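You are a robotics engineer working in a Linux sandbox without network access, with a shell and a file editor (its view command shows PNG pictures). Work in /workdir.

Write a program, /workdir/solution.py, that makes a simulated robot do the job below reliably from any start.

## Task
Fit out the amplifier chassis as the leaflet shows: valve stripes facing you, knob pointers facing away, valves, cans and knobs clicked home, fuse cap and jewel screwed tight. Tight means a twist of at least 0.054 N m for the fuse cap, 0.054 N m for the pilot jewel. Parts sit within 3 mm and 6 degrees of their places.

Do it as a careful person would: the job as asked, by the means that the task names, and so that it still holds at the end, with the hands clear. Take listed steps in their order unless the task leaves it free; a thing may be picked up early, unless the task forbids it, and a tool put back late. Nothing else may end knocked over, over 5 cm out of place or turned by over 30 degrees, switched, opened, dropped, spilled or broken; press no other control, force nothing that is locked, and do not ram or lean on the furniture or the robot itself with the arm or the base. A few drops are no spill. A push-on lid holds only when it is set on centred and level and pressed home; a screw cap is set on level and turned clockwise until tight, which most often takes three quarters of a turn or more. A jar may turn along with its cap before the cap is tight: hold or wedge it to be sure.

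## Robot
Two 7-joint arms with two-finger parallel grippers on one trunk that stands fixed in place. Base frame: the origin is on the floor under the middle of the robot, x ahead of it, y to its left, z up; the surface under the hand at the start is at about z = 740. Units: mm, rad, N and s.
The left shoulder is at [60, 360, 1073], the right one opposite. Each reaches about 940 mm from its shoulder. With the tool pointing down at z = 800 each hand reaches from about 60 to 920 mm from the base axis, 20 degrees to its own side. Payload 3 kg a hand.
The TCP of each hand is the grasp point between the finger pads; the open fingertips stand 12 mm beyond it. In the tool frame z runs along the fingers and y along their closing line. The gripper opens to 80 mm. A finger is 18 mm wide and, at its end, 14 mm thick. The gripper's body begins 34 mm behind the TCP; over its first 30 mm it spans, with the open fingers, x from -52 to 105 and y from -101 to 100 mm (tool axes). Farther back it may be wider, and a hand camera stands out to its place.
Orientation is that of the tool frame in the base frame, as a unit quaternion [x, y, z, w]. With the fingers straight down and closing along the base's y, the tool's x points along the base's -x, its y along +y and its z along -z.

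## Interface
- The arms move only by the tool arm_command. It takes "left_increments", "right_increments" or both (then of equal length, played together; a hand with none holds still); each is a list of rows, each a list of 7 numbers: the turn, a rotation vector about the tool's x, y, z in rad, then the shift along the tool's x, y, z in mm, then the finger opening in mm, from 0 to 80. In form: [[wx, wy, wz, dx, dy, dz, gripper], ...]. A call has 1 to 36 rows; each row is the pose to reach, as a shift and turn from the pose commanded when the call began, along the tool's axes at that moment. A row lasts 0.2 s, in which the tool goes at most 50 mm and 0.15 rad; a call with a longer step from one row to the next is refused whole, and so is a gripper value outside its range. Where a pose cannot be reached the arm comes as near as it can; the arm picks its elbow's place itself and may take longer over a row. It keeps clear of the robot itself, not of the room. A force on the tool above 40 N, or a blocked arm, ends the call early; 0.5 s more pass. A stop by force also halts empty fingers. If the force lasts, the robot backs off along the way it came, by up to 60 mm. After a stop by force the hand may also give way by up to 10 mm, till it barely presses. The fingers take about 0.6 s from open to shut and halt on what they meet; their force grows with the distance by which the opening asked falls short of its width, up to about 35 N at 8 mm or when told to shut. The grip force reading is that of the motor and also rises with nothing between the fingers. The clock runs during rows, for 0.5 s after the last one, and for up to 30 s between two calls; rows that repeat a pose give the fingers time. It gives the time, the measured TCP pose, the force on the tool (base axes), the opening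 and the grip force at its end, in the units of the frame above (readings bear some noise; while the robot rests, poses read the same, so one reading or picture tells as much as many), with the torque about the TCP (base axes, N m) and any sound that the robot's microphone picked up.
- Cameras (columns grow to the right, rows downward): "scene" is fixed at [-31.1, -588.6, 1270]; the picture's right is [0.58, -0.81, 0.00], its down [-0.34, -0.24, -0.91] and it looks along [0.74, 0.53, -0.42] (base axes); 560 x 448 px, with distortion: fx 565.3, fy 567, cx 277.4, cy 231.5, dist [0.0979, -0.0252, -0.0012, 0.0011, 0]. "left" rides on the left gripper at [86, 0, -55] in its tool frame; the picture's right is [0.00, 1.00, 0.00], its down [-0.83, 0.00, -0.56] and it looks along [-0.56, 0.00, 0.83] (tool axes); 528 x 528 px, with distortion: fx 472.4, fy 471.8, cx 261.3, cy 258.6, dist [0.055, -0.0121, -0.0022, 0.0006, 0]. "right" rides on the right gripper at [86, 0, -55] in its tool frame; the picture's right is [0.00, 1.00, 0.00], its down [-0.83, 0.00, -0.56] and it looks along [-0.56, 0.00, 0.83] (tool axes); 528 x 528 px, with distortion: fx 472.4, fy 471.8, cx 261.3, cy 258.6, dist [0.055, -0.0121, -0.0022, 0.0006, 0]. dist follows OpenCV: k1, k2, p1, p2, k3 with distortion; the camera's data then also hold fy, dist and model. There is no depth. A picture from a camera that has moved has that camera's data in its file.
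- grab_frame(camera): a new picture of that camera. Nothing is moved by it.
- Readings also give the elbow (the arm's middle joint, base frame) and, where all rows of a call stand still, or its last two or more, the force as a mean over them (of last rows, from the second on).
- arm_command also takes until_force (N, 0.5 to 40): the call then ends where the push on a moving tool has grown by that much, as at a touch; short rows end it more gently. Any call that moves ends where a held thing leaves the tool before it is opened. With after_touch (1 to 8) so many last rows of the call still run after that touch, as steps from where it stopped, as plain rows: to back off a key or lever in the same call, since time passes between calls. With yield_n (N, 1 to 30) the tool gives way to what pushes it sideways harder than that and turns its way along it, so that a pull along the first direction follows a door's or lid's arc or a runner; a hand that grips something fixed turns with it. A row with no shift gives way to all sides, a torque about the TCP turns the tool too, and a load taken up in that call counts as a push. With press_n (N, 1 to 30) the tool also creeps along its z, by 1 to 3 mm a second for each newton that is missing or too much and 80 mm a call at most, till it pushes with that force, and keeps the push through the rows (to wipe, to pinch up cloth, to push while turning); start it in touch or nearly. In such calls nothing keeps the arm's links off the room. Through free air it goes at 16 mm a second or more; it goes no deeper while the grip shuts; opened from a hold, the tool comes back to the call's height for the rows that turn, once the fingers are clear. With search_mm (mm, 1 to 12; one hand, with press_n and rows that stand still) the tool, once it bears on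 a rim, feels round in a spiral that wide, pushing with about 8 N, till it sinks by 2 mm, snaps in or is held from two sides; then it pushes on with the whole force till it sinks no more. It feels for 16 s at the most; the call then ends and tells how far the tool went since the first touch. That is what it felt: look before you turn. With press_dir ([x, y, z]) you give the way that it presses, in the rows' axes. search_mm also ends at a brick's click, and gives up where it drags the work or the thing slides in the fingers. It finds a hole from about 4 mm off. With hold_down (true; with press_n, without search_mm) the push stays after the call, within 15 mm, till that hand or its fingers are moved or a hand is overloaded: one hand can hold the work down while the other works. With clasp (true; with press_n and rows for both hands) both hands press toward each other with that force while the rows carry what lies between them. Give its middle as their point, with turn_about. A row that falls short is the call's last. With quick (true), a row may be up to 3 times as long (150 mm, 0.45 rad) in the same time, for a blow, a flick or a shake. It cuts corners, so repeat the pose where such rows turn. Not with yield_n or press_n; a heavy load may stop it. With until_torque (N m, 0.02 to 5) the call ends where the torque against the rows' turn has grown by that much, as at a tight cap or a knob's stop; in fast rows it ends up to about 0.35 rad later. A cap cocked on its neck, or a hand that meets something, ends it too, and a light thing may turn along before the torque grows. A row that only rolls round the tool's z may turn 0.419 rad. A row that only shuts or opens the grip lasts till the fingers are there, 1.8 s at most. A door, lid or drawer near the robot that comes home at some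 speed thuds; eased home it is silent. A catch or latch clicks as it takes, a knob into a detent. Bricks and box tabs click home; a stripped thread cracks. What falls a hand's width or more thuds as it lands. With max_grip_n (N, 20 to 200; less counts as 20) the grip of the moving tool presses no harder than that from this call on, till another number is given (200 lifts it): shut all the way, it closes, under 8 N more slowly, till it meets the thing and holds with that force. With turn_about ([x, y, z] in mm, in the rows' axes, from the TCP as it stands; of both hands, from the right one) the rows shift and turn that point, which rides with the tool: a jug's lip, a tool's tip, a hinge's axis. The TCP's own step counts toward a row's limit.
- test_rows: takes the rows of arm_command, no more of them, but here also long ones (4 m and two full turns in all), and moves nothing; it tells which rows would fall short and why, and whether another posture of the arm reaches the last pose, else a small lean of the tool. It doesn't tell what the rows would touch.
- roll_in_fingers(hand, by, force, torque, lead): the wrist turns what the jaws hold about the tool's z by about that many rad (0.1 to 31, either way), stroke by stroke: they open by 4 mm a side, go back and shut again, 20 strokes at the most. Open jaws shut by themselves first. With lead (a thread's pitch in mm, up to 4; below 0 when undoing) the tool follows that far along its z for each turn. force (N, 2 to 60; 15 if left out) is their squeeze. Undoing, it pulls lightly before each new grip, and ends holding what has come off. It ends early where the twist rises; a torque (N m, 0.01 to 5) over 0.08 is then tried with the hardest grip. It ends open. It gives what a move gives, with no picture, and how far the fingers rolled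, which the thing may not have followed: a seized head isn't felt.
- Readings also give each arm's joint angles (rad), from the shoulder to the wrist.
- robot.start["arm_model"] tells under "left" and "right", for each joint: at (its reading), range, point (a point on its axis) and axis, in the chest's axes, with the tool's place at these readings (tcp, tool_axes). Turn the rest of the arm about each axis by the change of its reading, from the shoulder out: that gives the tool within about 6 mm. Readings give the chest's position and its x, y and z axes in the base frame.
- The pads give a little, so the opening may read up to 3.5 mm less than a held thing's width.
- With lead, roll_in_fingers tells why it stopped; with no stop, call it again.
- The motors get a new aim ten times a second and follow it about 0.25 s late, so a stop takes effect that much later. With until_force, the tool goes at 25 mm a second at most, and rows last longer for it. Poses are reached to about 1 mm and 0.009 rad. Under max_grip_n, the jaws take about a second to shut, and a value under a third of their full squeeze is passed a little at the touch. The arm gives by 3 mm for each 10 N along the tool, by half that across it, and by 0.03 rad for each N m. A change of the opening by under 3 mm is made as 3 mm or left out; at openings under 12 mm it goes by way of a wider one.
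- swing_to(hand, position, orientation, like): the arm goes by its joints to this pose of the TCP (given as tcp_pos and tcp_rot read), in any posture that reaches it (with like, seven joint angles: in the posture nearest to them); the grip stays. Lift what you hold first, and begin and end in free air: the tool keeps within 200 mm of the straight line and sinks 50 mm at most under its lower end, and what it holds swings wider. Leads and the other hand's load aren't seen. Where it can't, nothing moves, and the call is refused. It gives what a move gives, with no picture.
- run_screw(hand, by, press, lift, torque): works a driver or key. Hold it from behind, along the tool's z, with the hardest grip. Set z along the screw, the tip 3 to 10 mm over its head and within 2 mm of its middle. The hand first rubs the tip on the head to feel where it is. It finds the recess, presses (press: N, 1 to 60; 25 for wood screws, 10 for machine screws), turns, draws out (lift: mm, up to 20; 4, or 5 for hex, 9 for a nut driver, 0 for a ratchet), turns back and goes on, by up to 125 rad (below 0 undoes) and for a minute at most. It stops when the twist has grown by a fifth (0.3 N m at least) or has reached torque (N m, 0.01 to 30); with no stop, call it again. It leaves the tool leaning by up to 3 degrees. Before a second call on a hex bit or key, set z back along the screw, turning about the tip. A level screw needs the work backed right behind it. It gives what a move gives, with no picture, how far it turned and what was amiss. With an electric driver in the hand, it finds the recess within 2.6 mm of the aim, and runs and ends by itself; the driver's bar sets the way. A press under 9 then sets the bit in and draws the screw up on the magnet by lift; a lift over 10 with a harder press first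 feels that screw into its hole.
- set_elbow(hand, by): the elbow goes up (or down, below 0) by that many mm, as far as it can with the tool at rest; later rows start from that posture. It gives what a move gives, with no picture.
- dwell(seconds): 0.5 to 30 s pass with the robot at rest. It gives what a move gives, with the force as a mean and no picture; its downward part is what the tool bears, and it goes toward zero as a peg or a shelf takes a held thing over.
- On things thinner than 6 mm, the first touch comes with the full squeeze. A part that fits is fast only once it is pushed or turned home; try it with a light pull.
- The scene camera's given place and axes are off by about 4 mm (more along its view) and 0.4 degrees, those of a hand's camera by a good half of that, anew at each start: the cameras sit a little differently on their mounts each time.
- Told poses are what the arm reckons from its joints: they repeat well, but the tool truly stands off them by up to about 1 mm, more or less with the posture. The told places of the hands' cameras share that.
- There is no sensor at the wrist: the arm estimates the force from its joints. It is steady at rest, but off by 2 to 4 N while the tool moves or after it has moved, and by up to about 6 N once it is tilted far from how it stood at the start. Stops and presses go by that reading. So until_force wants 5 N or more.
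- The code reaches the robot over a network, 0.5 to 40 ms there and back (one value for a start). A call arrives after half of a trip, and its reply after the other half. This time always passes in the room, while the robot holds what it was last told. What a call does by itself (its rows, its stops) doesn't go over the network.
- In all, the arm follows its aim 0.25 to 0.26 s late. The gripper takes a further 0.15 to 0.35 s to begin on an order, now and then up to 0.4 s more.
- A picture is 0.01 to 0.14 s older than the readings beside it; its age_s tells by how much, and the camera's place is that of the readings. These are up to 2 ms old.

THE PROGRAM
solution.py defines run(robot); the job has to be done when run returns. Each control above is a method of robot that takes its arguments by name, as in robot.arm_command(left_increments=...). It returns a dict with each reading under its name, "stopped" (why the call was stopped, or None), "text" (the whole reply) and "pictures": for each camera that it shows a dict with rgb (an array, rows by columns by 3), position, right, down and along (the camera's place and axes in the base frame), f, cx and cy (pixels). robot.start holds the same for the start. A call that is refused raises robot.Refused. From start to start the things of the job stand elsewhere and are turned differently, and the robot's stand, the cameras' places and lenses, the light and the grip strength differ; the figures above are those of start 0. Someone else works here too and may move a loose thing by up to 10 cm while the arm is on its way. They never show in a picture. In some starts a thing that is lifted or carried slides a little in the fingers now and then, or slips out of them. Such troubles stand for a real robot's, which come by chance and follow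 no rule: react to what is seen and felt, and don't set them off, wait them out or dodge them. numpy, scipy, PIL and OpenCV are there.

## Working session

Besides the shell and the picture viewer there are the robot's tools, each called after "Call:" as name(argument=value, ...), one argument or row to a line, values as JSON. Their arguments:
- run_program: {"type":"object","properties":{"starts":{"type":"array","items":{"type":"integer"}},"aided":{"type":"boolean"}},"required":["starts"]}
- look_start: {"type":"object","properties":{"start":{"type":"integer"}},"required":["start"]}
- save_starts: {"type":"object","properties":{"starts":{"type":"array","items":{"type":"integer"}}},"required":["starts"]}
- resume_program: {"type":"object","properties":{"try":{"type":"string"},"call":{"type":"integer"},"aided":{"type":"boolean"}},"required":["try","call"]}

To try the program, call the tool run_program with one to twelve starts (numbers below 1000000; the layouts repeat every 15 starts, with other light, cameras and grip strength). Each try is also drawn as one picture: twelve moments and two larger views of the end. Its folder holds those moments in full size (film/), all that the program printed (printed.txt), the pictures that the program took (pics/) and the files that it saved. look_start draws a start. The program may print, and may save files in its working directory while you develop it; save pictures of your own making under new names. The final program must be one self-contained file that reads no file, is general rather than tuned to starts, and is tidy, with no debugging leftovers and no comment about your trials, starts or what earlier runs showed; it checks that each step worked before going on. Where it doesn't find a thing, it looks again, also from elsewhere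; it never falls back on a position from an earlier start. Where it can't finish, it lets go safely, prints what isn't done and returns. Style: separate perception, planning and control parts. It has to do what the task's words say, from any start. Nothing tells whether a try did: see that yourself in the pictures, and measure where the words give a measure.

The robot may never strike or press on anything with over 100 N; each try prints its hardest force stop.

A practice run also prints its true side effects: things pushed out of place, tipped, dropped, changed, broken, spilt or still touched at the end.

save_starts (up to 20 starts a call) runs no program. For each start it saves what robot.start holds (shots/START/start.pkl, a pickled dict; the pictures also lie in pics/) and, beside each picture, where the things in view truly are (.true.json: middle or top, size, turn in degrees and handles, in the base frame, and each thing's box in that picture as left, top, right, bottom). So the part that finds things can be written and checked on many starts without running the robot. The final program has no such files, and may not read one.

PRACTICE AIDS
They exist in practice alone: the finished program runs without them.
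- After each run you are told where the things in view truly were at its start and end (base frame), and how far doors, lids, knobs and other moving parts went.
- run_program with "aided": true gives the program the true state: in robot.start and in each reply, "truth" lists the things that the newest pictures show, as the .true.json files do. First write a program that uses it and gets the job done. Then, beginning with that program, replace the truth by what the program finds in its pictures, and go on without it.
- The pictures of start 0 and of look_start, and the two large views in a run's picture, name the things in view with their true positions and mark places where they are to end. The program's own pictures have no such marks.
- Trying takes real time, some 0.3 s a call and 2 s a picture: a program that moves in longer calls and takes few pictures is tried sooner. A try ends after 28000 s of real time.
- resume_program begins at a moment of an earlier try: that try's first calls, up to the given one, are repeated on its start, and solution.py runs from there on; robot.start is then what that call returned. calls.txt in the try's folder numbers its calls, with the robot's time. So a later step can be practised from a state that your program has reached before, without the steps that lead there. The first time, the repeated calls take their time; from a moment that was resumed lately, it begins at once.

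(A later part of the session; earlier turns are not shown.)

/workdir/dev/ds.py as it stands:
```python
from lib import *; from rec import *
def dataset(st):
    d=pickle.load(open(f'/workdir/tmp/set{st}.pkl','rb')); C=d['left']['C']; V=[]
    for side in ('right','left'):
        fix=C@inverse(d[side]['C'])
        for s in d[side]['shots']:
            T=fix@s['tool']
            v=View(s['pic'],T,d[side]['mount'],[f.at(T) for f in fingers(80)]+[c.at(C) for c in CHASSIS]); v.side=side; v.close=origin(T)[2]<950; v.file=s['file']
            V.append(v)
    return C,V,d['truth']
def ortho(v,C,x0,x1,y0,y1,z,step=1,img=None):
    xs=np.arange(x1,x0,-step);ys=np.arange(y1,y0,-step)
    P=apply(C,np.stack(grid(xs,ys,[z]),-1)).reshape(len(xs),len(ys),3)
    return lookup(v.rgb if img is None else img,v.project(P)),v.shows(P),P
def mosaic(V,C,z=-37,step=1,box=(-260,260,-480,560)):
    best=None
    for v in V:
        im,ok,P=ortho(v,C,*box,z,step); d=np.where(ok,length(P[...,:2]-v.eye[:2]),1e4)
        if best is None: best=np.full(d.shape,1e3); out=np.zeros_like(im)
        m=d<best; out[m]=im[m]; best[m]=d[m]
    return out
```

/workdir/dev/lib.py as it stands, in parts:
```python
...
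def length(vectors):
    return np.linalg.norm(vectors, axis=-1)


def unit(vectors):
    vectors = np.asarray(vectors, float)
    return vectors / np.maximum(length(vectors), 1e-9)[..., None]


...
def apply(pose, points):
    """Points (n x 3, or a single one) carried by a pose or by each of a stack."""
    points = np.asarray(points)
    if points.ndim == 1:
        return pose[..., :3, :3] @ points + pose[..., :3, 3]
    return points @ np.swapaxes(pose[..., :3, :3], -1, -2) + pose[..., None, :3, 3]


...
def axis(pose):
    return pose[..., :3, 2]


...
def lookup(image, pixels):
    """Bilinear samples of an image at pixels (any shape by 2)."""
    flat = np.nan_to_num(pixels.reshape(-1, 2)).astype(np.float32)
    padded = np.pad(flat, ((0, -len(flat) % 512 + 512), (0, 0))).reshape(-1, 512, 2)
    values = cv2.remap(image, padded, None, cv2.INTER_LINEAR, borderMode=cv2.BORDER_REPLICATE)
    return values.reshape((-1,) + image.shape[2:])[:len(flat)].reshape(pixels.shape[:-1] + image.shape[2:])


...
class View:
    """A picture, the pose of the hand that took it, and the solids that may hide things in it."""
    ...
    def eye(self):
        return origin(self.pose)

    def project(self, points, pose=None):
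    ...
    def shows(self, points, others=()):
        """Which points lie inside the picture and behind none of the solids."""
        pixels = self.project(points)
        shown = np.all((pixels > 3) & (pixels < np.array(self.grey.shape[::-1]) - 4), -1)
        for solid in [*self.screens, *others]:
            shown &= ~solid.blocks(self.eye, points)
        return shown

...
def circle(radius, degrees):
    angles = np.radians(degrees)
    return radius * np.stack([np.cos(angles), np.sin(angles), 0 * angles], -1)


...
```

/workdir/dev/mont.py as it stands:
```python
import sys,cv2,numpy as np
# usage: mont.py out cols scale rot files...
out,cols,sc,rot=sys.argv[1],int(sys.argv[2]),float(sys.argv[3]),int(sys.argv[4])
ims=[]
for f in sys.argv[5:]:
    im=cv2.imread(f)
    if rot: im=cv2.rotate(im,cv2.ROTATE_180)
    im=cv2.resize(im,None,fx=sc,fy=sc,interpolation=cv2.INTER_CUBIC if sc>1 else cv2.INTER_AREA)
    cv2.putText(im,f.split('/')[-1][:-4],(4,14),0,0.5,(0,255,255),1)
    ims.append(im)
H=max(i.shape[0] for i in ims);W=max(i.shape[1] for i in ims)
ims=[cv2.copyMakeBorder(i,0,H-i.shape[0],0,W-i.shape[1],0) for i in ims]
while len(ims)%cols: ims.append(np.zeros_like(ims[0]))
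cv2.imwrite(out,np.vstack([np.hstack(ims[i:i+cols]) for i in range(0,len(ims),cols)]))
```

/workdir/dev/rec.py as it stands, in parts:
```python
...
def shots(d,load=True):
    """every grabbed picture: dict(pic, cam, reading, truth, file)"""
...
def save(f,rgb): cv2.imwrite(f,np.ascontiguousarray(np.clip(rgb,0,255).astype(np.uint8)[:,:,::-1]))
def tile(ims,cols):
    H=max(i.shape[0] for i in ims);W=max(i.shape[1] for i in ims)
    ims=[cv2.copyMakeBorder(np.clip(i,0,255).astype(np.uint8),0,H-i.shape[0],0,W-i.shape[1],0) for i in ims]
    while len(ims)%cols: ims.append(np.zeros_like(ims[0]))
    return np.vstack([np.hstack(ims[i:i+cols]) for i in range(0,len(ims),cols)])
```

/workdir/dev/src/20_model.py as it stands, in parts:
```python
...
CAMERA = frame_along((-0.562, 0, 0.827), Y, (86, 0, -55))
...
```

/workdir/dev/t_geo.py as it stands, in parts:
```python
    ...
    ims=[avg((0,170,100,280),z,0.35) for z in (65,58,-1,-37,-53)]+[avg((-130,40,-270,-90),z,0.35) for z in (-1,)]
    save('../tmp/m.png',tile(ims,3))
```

Call:
run_program(
  starts=[0,8],
  aided=true,
)

```text
start 0: the program ran to its end; ended at 100 s after 74 calls; force stops 0; side effects: none; picture: runs/009_start0/film.png
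truly, at the start (base frame, mm): amplifier chassis middle [648.0, 25.0, 811.0], turned -90.0 degrees; mains fuse middle [681.0, -220.0, 768.0], turned -90.0 degrees; power valve middle [694.0, 439.0, 756.0], turned 82.0 degrees; power valve middle [802.0, 375.0, 768.0], turned 30.0 degrees; power valve middle [499.0, 173.0, 768.0], turned -144.0 degrees; power valve middle [764.0, 280.0, 807.0], turned -96.0 degrees; preamp valve middle [487.0, 116.0, 768.0], turned 78.0 degrees; preamp valve middle [837.0, 275.0, 767.0], turned -66.0 degrees; rectifier valve middle [673.0, 310.0, 769.0], turned -58.0 degrees; screening can middle [786.0, -259.0, 772.0], turned 56.0 degrees; screening can middle [772.0, -370.0, 769.0], turned -90.0 degrees; pointer knob middle [482.0, -277.0, 761.0], turned 154.0 degrees; pointer knob middle [616.0, -246.0, 761.0], turned 145.0 degrees; pointer knob middle [465.0, -117.0, 751.0], turned 86.0 degrees; pointer knob middle [653.0, -319.0, 761.0], turned 179.0 degrees; fuse cap middle [646.0, -196.0, 764.0], turned 97.0 degrees
truly, at the end (base frame, mm): amplifier chassis middle [648.0, 25.0, 811.0], turned -90.0 degrees; mains fuse middle [681.0, -220.0, 768.0], turned -90.0 degrees; power valve middle [694.0, 439.0, 756.0], turned 82.0 degrees; power valve middle [802.0, 375.0, 768.0], turned 30.0 degrees; power valve middle [499.0, 173.0, 768.0], turned -144.0 degrees; power valve middle [712.0, 109.0, 867.0], turned -90.0 degrees; preamp valve middle [487.0, 116.0, 768.0], turned 78.0 degrees; preamp valve middle [837.0, 275.0, 767.0], turned -66.0 degrees; rectifier valve middle [673.0, 310.0, 769.0], turned -58.0 degrees; screening can middle [786.0, -259.0, 772.0], turned 56.0 degrees; screening can middle [772.0, -370.0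, 769.0], turned -90.0 degrees; pointer knob middle [482.0, -277.0, 761.0], turned 154.0 degrees; pointer knob middle [616.0, -246.0, 761.0], turned 145.0 degrees; pointer knob middle [465.0, -117.0, 751.0], turned 86.0 degrees; pointer knob middle [653.0, -319.0, 761.0], turned 179.0 degrees; fuse cap middle [646.0, -196.0, 764.0], turned 97.0 degrees

start 8: the program ran to its end; ended at 102 s after 74 calls; force stops 0; side effects: none; picture: runs/009_start8/film.png
truly, at the start (base frame, mm): amplifier chassis middle [648.0, 75.0, 811.0], turned -90.0 degrees; mains fuse middle [681.0, -170.0, 768.0], turned -90.0 degrees; power valve middle [587.0, 444.0, 768.0], turned -6.0 degrees; power valve middle [493.0, 291.0, 768.0], turned 83.0 degrees; power valve middle [660.0, 418.0, 768.0], turned -14.0 degrees; power valve middle [755.0, 363.0, 768.0], turned -86.0 degrees; preamp valve middle [541.0, 494.0, 756.0], turned 61.0 degrees; preamp valve middle [692.0, 330.0, 793.0], turned -78.0 degrees; rectifier valve middle [497.0, 143.0, 768.0], turned -92.0 degrees; screening can middle [823.0, -196.0, 772.0], turned -156.0 degrees; screening can middle [650.0, -312.0, 772.0], turned 138.0 degrees; pointer knob middle [467.0, -163.0, 751.0], turned -91.0 degrees; pointer knob middle [512.0, -286.0, 761.0], turned -40.0 degrees; pointer knob middle [618.0, -232.0, 761.0], turned -122.0 degrees; pointer knob middle [706.0, -325.0, 751.0], turned -97.0 degrees; fuse cap middle [551.0, -183.0, 764.0], turned -134.0 degrees
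truly, at the end (base frame, mm): amplifier chassis middle [648.0, 75.0, 811.0], turned -90.0 degrees; power valve middle [587.0, 444.0, 768.0], turned -6.0 degrees; power valve middle [493.0, 291.0, 768.0], turned 83.0 degrees; power valve middle [660.0, 418.0, 768.0], turned -14.0 degrees; power valve middle [755.0, 363.0, 768.0], turned -86.0 degrees; preamp valve middle [541.0, 494.0, 756.0], turned 61.0 degrees; preamp valve middle [717.0, 115.0, 833.0], turned -174.0 degrees; rectifier valve middle [497.0, 143.0, 768.0], turned -92.0 degrees; screening can middle [823.0, -196.0, 772.0], turned -156.0 degrees; screening can middle [650.0, -312.0, 772.0], turned 138.0 degrees; pointer knob middle [467.0, -163.0, 751.0], turned -91.0 degrees; pointer knob middle [512.0, -286.0, 761.0], turned -40.0 degrees; pointer knob middle [618.0, -232.0, 761.0], turned -122.0 degrees; pointer knob middle [706.0, -325.0, 751.0], turned -97.0 degrees; fuse cap middle [551.0, -183.0, 764.0], turned -134.0 degrees; pilot jewel middle [491.0, -74.0, 762.0], turned -164.0 degrees
```

```bash
cd /workdir; cut -c1-200 runs/009_start8/log.txt | grep -v "go True"; grep -c "go True" runs/009_start8/log.txt;  grep "go " runs/009_start8/log.txt | sed 's/op .* q/q/' | cut -c1-170 | sed -n 3,14p; grep "TRUTH\|MINE\|NO\|False" runs/009_start0/log.txt | cut -c1-150; python3 dev/mont.py tmp/m.png 5 0.72 0 $(ls runs/009_start8/pics/*.png | grep -v 000_ | head -20)
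```

```text
[1 2] {'name': 'preamp valve', 'centre': [692.0, 330.0, 793.0], 'size': [32.0, 32.0, 78.0], 'yaw': -78.0, 'tilt': 0, 'foot_top_z': [754.0, 832.0]}
[6 9] shut left [ 46.4 253.1  25.2] [0.1 0.2] op 27.5 F [-7.7 -3.2 30.3] q [-0.03, 0.59, 0.08, 1.92, 0.02, 0.58, 0.65]
[11 16]   TRUTH [-111.  -43.  106.] -87.0 58
[11 16]   MINE [-108.4  -27.4  116.3] 61.82778248731855
[15 21]   TRUTH [-110.  -46.  110.] -12.0 61
[15 21]   MINE [-108.6  -27.4  115.8] 62.42400191397805
[16 22] HANDOVER 24 90 100 clear [-0.6]
[22 35] approach True right [-110.1  -51.6  100.7] [0.4 0.3] op 45.1 F [2.5 0.1 0.3] q [0.46, 0.36, 0.13, 2.13, 1.34, 0.6, -2.12]
[24 36] shut right [-110.2  -51.6  100.6] [0.4 0.3] op 30.4 F [ 2.4 -0.1  0.4] q [0.46, 0.36, 0.13, 2.13, 1.34, 0.6, -2.13]
[24 36] other left [-108.8  -25.6  122.8] [1.7 0.5] op 27.1 F [ 1.7 -0.3  0.1] q [-0.1, 0.27, 0.58, 2.26, 1.16, 0.6, -0.27]
[25 38] open left [-108.3  -25.9  122.5] [1.9 0.3] op 45.1 F [ 0.2  0.5 -1. ] q [-0.14, 0.28, 0.62, 2.26, 1.15, 0.6, -0.27]
[26 39] back left [-108.9   23.6  171.9] [1.3 0.2] op 45.1 F [ 1.6  2.3 -0.9] q [-0.22, 0.1, 0.58, 2.32, 1.1, 0.78, -0.23]
[27 39]   TRUTH [-111.  -50.   95.] -101.0 41
[27 39]   MINE [-110.1  -38.9  109.1] 45.10298208675133
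[31 49]   TRUTH [-106.  -36.  100.] -84.0 152
[31 49]   MINE [-97.9 -35.9  85.5] 152.75835913720923
[32 50] HANDOVER 54.0 0 0 clear [-2.]
[38 63] approach True left [-109.4  -22.2  116.9] [1.4 0.4] op 45.1 F [-0.5  1.7  0.6] q [-0.24, 0.39, 0.58, 2.26, 1.53, 0.94, -1.17]
[40 64] shut left [-109.4  -22.1  117. ] [1.5 0.4] op 27.9 F [-0.4  1.3  0.8] q [-0.24, 0.39, 0.58, 2.26, 1.53, 0.94, -1.17]
[40 64] other right [-109.5  -54.1  107. ] [0.5 0.1] op 30.4 F [ 1.5  1.1 -1. ] q [0.58, 0.34, 0.06, 2.11, 0.52, 0.54, -1.36]
[41 65] open right [-109.8  -54.2  106.8] [0.5 0.1] op 44.4 F [ 1.9 -0.1 -0.1] q [0.58, 0.34, 0.06, 2.11, 0.52, 0.54, -1.36]
[42 66] back right [-110.3  -78.4  172.7] [0.6 0.2] op 44.4 F [ 3.1  0.6 -0.3] q [0.56, 0.18, 0.04, 2.14, 0.46, 0.67, -1.32]
[43 66]   TRUTH [-110.  -55.  101.] -108.0 66
[43 66]   MINE [-109.3  -39.   110.9] 70.146331184051
[44 67] HANDOVER 24 180 90 clear [19.6]
[50 76] approach True right [-109.1  -58.2  109.3] [2.9 0.3] op 44.4 F [ 2.3 -5.1  1.7] q [0.25, 0.54, 0.12, 2.14, 1.86, 1.36, -2.2]
[52 77] shut right [-109.4  -58.1  109.6] [2.7 0.1] op 30.8 F [ 1.4 -5.2  1.5] q [0.25, 0.54, 0.12, 2.15, 1.87, 1.36, -2.2]
[52 77] other left [-109.2  -19.8  110.9] [1.2 0.2] op 27.9 F [-0.7  3.3  0.9] q [-0.33, 0.58, 0.57, 2.22, 1.6, 1.23, -0.66]
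[53 78] open left [-108.9  -19.4  111.3] [1.7 0.3] op 45.1 F [-0.7  0.9  1.1] q [-0.33, 0.58, 0.57, 2.22, 1.61, 1.23, -0.66]
[54 80] back left [-108.9   50.   111.1] [1.6 0.4] op 45.1 F [-1.1  2.1  1.4] q [-0.43, 0.54, 0.51, 2.26, 1.5, 1.33, -0.64]
[55 80]   TRUTH [-111.  -51.  109.] -8.0 86
[55 80]   MINE [-109.4  -40.1  109.6] 90.0
[56 81] HANDOVER 54.0 0 0 clear [19.6]
[62 86] approach True left [-108.8  -19.5  110.7] [1.4 0.2] op 45.1 F [-2.8  2.2  1.2] q [-0.35, 0.59, 0.59, 2.22, 1.59, 1.22, -0.66]
[64 88] shut left [-109.   -19.8  110.4] [1.1 0.1] op 28.6 F [-3.   2.4  1.6] q [-0.35, 0.59, 0.59, 2.22, 1.6, 1.22, -0.66]
[64 88] other right [-109.9  -55.9  109.7] [0.5 0.1] op 30.8 F [ 2.9  1.5 -0.1] q [0.25, 0.54, 0.13, 2.15, 1.87, 1.36, -2.2]
[65 89] open right [-109.8  -56.1  109.8] [0.7 0.1] op 44.9 F [3.3 1.3 0.7] q [0.25, 0.54, 0.13, 2.15, 1.87, 1.36, -2.2]
[66 90] back right [-110.7 -126.   109.4] [1.1 0.1] op 44.9 F [3.7 0.6 0.9] q [0.16, 0.5, 0.07, 2.22, 1.76, 1.45, -2.21]
[67 90]   TRUTH [-111.  -51.  109.] -8.0 86
[67 90]   MINE [-109.   -37.8  110.4] 90.09914136221204
[71 98]   TRUTH [62. 87. 66.] -87.0 4
[71 98]   MINE [63.2 84.4 80.2] 0.16205553243245177
[72 100]    >> arm_command ["stopped in row 6 (left hand): the force on the tool changed by as much as was asked; the commanded pose now lies on the row's line, as far along as the tool got"]
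[72 100] touch left [63.4 83.9 84.6] [0. 0.] op 28.4 F [ 1.5 -1.2 -0.4] q [0.27, 0.62, 0.03, 1.66, -0.02, 0.86, 0.31]
[74 102] real 177 cpu 3
18
[9 13] go True dq [-0.36, 0.04, 0.39, 0.0, -0.07, -0.11, 0.01] left [-108.5  -11.5  124.8] [1.9 0.5] q [-0.22, 0.31, 0.58, 2.28, 1.44, 0.84, -0.43]
[10 16] go True dq [0.12, -0.0, -0.13, 0.0, 0.01, 0.03, 0.0] right [-110.4  -99.5  163.4] [0.8 0.4] q [0.38, 0.21, 0.03, 2.24, 1.54, 0.94, 0.8]
[13 20] go True dq [-0.36, 0.04, 0.37, 0.0, -0.06, -0.09, 0.0] left [-108.6  -11.4  124.1] [1.5 0.4] q [-0.19, 0.31, 0.55, 2.27, 1.45, 0.86, 0.78]
[14 21] go True dq [0.1, -0.0, -0.11, -0.0, 0.01, 0.02, 0.0] right [-109.8  -99.5  162.7] [1.2 0.4] q [0.36, 0.22, 0.05, 2.24, 1.54, 0.94, 0.8]
[18 26] go True dq [-0.35, 0.03, 0.36, 0.01, -0.08, -0.08, 0.05] left [-108.8  -25.6  122.8] [1.7 0.5] q [-0.1, 0.27, 0.58, 2.26, 1.16, 0.6, -0.27]
[19 32] go True dq [0.09, -0.0, -0.09, 0.0, 0.02, 0.01, -0.01] right [-110.1  -91.   139. ] [0.9 0.2] q [0.43, 0.23, 0.09, 2.21, 1.26, 0.68, -2.08]
[29 45] go True dq [-0.03, 0.0, 0.03, -0.0, -0.02, -0.02, -0.0] right [-104.6  -40.2   98.6] [0.8 0.2] q [0.14, 0.65, 0.25, 2.08, 1.86, 1.39, -0.1]
[30 49] go True dq [-0.38, 0.03, 0.39, 0.01, -0.07, -0.07, 0.04] left [-91.3  31.2 141.1] [1.8 0.2] q [-0.23, 0.21, 0.57, 2.28, 1.09, 0.73, -2.69]
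[34 56] go True dq [0.14, -0.0, -0.14, -0.01, 0.08, 0.02, -0.05] right [-109.5  -54.1  107. ] [0.5 0.1] q [0.58, 0.34, 0.06, 2.11, 0.52, 0.54, -1.36]
[35 60] go True dq [-0.39, 0.04, 0.41, 0.0, -0.06, -0.1, 0.01] left [-109.2   29.2  135.3] [1.3 0.3] q [-0.32, 0.3, 0.54, 2.31, 1.46, 1.04, -1.13]
[46 70] go True dq [-0.39, 0.08, 0.41, -0.0, -0.12, -0.19, -0.02] left [-109.2  -19.8  110.9] [1.2 0.2] q [-0.33, 0.58, 0.57, 2.22, 1.6, 1.23, -0.66]
[47 73] go True dq [0.05, -0.0, -0.05, -0.0, 0.01, 0.02, 0.0] right [-109.9 -110.7  110.1] [0.2 0.2] q [0.19, 0.5, 0.07, 2.21, 1.78, 1.44, -2.21]
[11 16]   TRUTH [-111.   -9.  111.] -90.0 62
[11 16]   MINE [-110.3   -9.1  111.3] 62.006195981111276
[15 22]   TRUTH [-111.   -9.  113.] -10.0 62
[15 22]   MINE [-110.3   -8.9  111.8] 62.09000076593388
[27 38]   TRUTH [-110.  -13.  108.] -104.0 44
[27 38]   MINE [-110.2  -13.8  109.3] 45.028268508349235
[31 48]   TRUTH [-95. -23.  81.] -80.0 147
[31 48]   MINE [-94.5 -23.7  81.1] 147.04088856768024
[43 64]   TRUTH [-110.  -14.  108.] -117.0 70
[43 64]   MINE [-110.3  -13.9  109.2] 70.21452198085777
[55 77]   TRUTH [-110.  -13.  110.] -1.0 90
[55 77]   MINE [-110.4  -13.   110.2] 90.07022028078586
[67 87]   TRUTH [-110.  -13.  109.] -1.0 90
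[67 87]   MINE [-109.6  -12.7  109.7] 89.95825644279823
[71 95]   TRUTH [61. 84. 93.] -90.0 1
[71 95]   MINE [62.3 84.1 93. ] 0.3623691192574747
```

View /workdir/tmp/m.png

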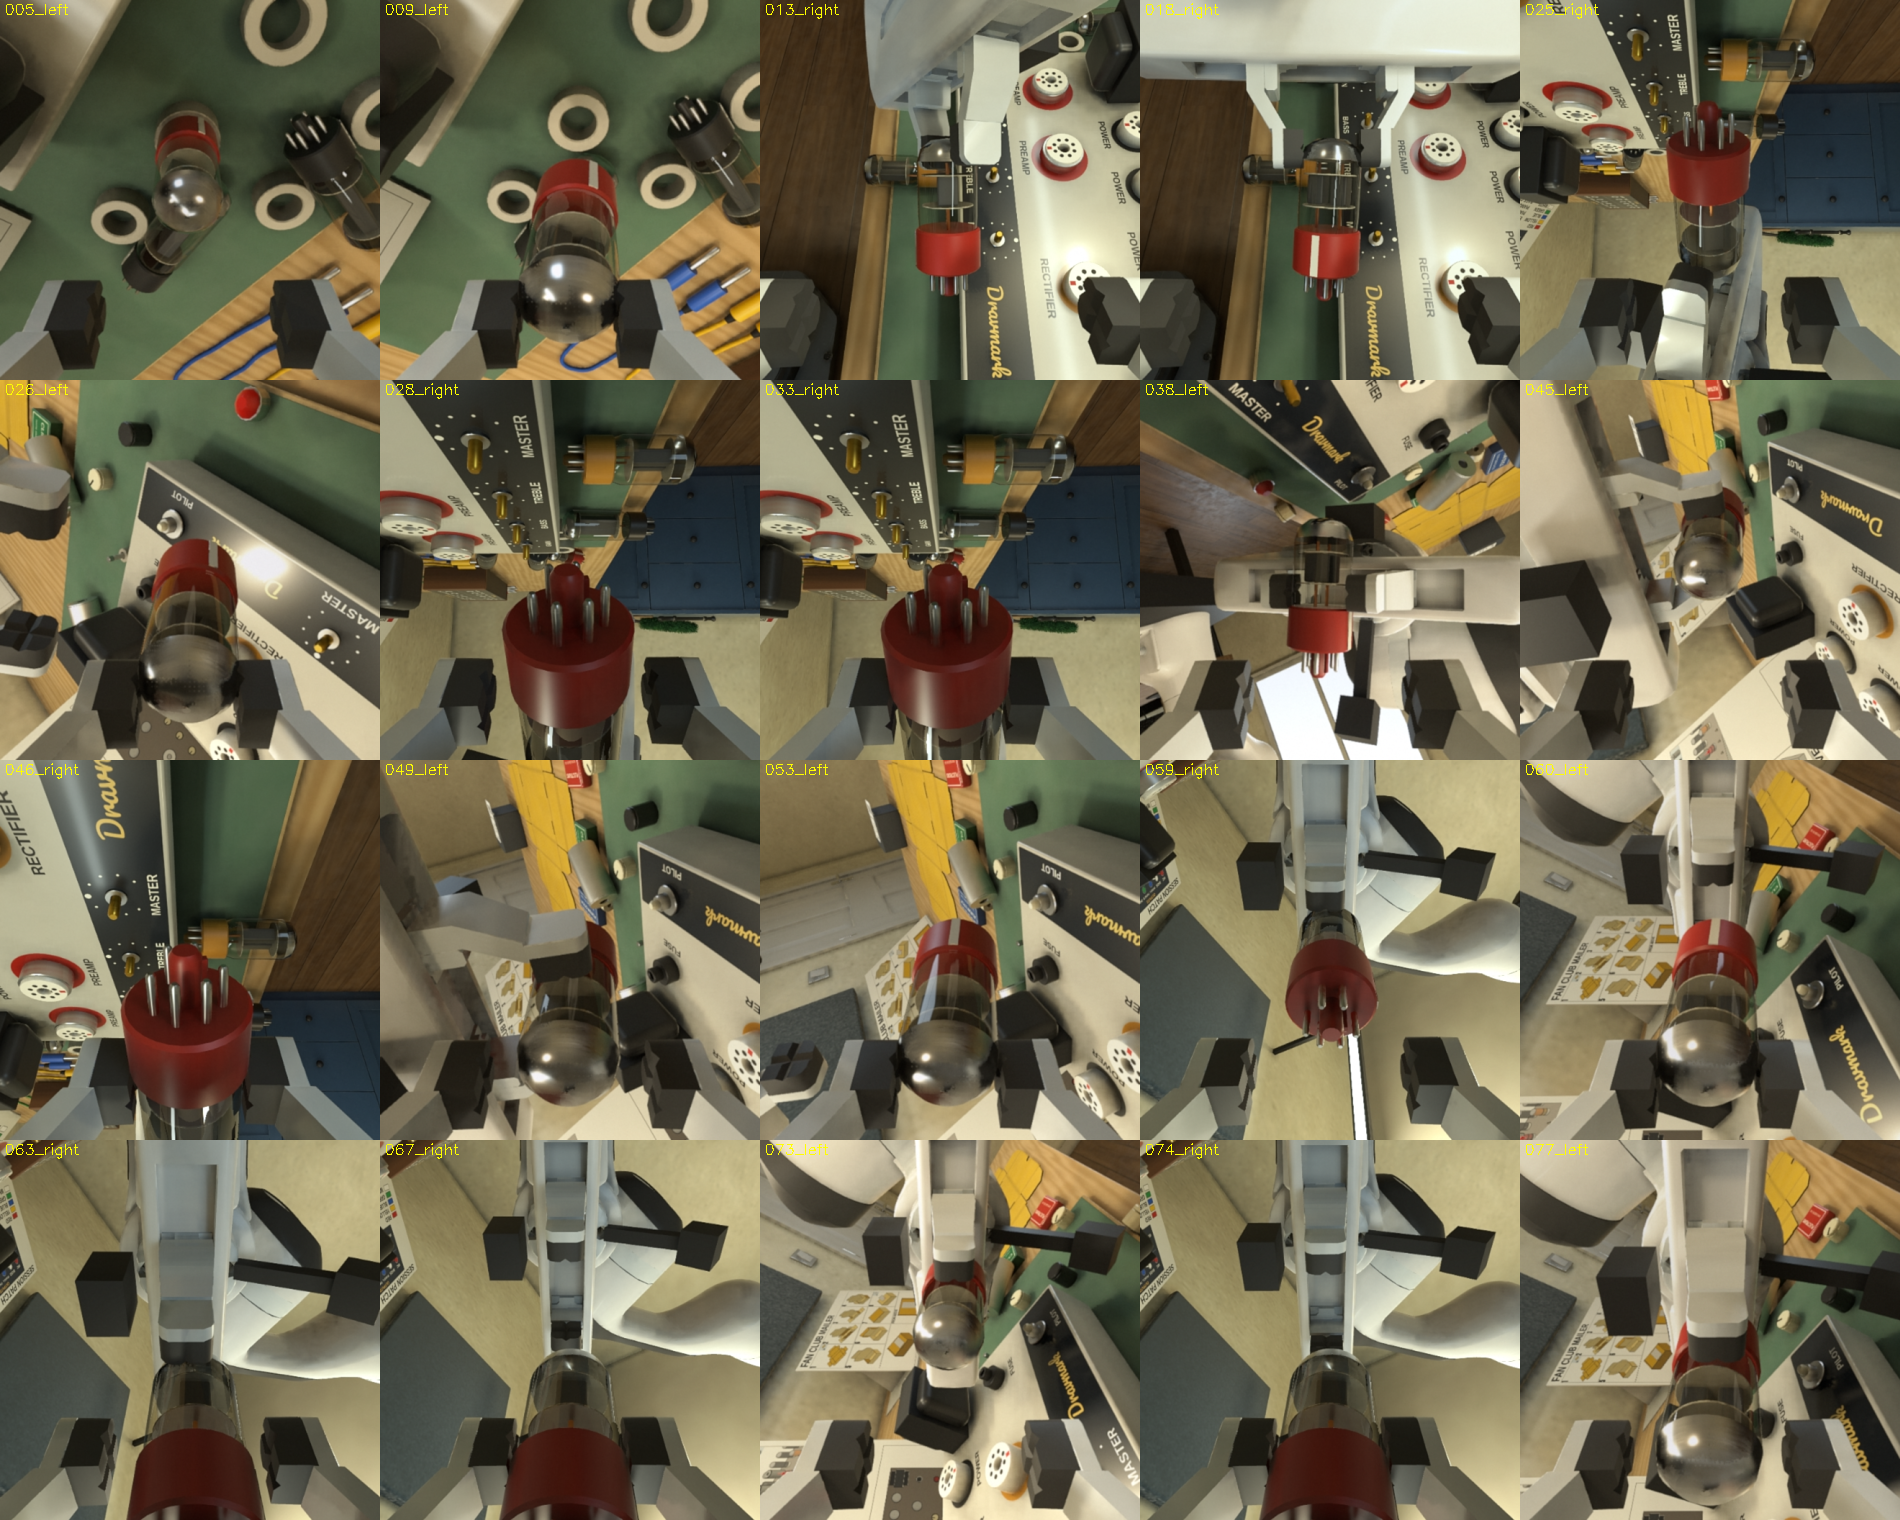

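```bash
cd /workdir/dev; python3 - <<'E'
from ds import *
ims=[]
def rect(v,centre,ax,half=(24,60),step=0.16):
    lat=unit(np.cross(ax,v.eye-centre)); a,b=np.arange(half[1],-half[1],-step),np.arange(-half[0],half[0],step)
    P=centre+a[:,None,None]*ax+b[None,:,None]*lat
    im=lookup(v.rgb,v.project(P)); im=np.ascontiguousarray(255*(im/255)**0.7)
    for k in range(-60,61,10):
        r=int((half[1]-k)/step); cv2.line(im,(0,r),(14,r),(0,255,0)); cv2.putText(im,str(k),(16,r+4),0,0.4,(0,255,0))
    for k in range(-20,21,5):
        r=int((half[0]+k)/step); cv2.line(im,(r,0),(r,12),(0,255,0))
    return im
for st in (0,8):
    S=shots(f'../runs/009_start{st}')
    for s in (S[2],S[3]):
        v=View(s['pic'],tcp(s['reading'],s['cam']),CAMERA)
        t=max([t for t in s['truth'] if 'valve' in t['name']],key=lambda t:t['centre'][2])
        ims.append(rect(v,np.array(t['centre']),-axis(tcp(s['reading'],'left'))))
for st,name,c,d in ((9,'rect',(-35,288),0),(7,'rect',(-68,275),90)):
    C,V,T=dataset(st); p=apply(C,np.array([*c,-37.])); v=min(V,key=lambda v:length(v.eye[:2]-p[:2])+1e3*(not v.shows(p[None])[0]))
    ims.append(rect(v,p,circle(1,d)))
save('../tmp/m.png',tile(ims,6))
ims=[]
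for st,c,d,h in ((6,(147,-244,-33),0,(26,50)),(6,(90,-420,-55),0,(26,26)),(0,(-185,-142,-54),0,(26,26)),(2,(-191,-121,-54),0,(26,26)),(0,(-34,-271,-35),0,(26,26)),(5,(31,-275,-35),0,(26,26)),(0,(-4,-221,-28),0,(26,26))):
    C,V,T=dataset(st); p=apply(C,np.array(c,float)); v=min(V,key=lambda v:length(v.eye[:2]-p[:2])+1e3*(not v.shows(p[None])[0]))
    ims.append(rect(v,p,circle(1,d),h,0.2))
save('../tmp/m2.png',np.vstack([cv2.resize(tile(ims,7),(1800,500)),]))
E
cd ..; python3 dev/mont.py tmp/m3.png 6 0.6 1 $(ls runs/007_start12/pics/*right.png | sed -n 2,4p) $(ls runs/007_start0/pics/*right.png | sed -n 2,10p); python3 -c "
import cv2,numpy as np
a=[cv2.imread('tmp/'+f) for f in ('m.png','m2.png','m3.png')]
a=[cv2.resize(i,(1800,int(i.shape[0]*1800/i.shape[1]))) for i in a]
cv2.imwrite('tmp/m.png',np.vstack(a))"
```

```text
(no output)
```

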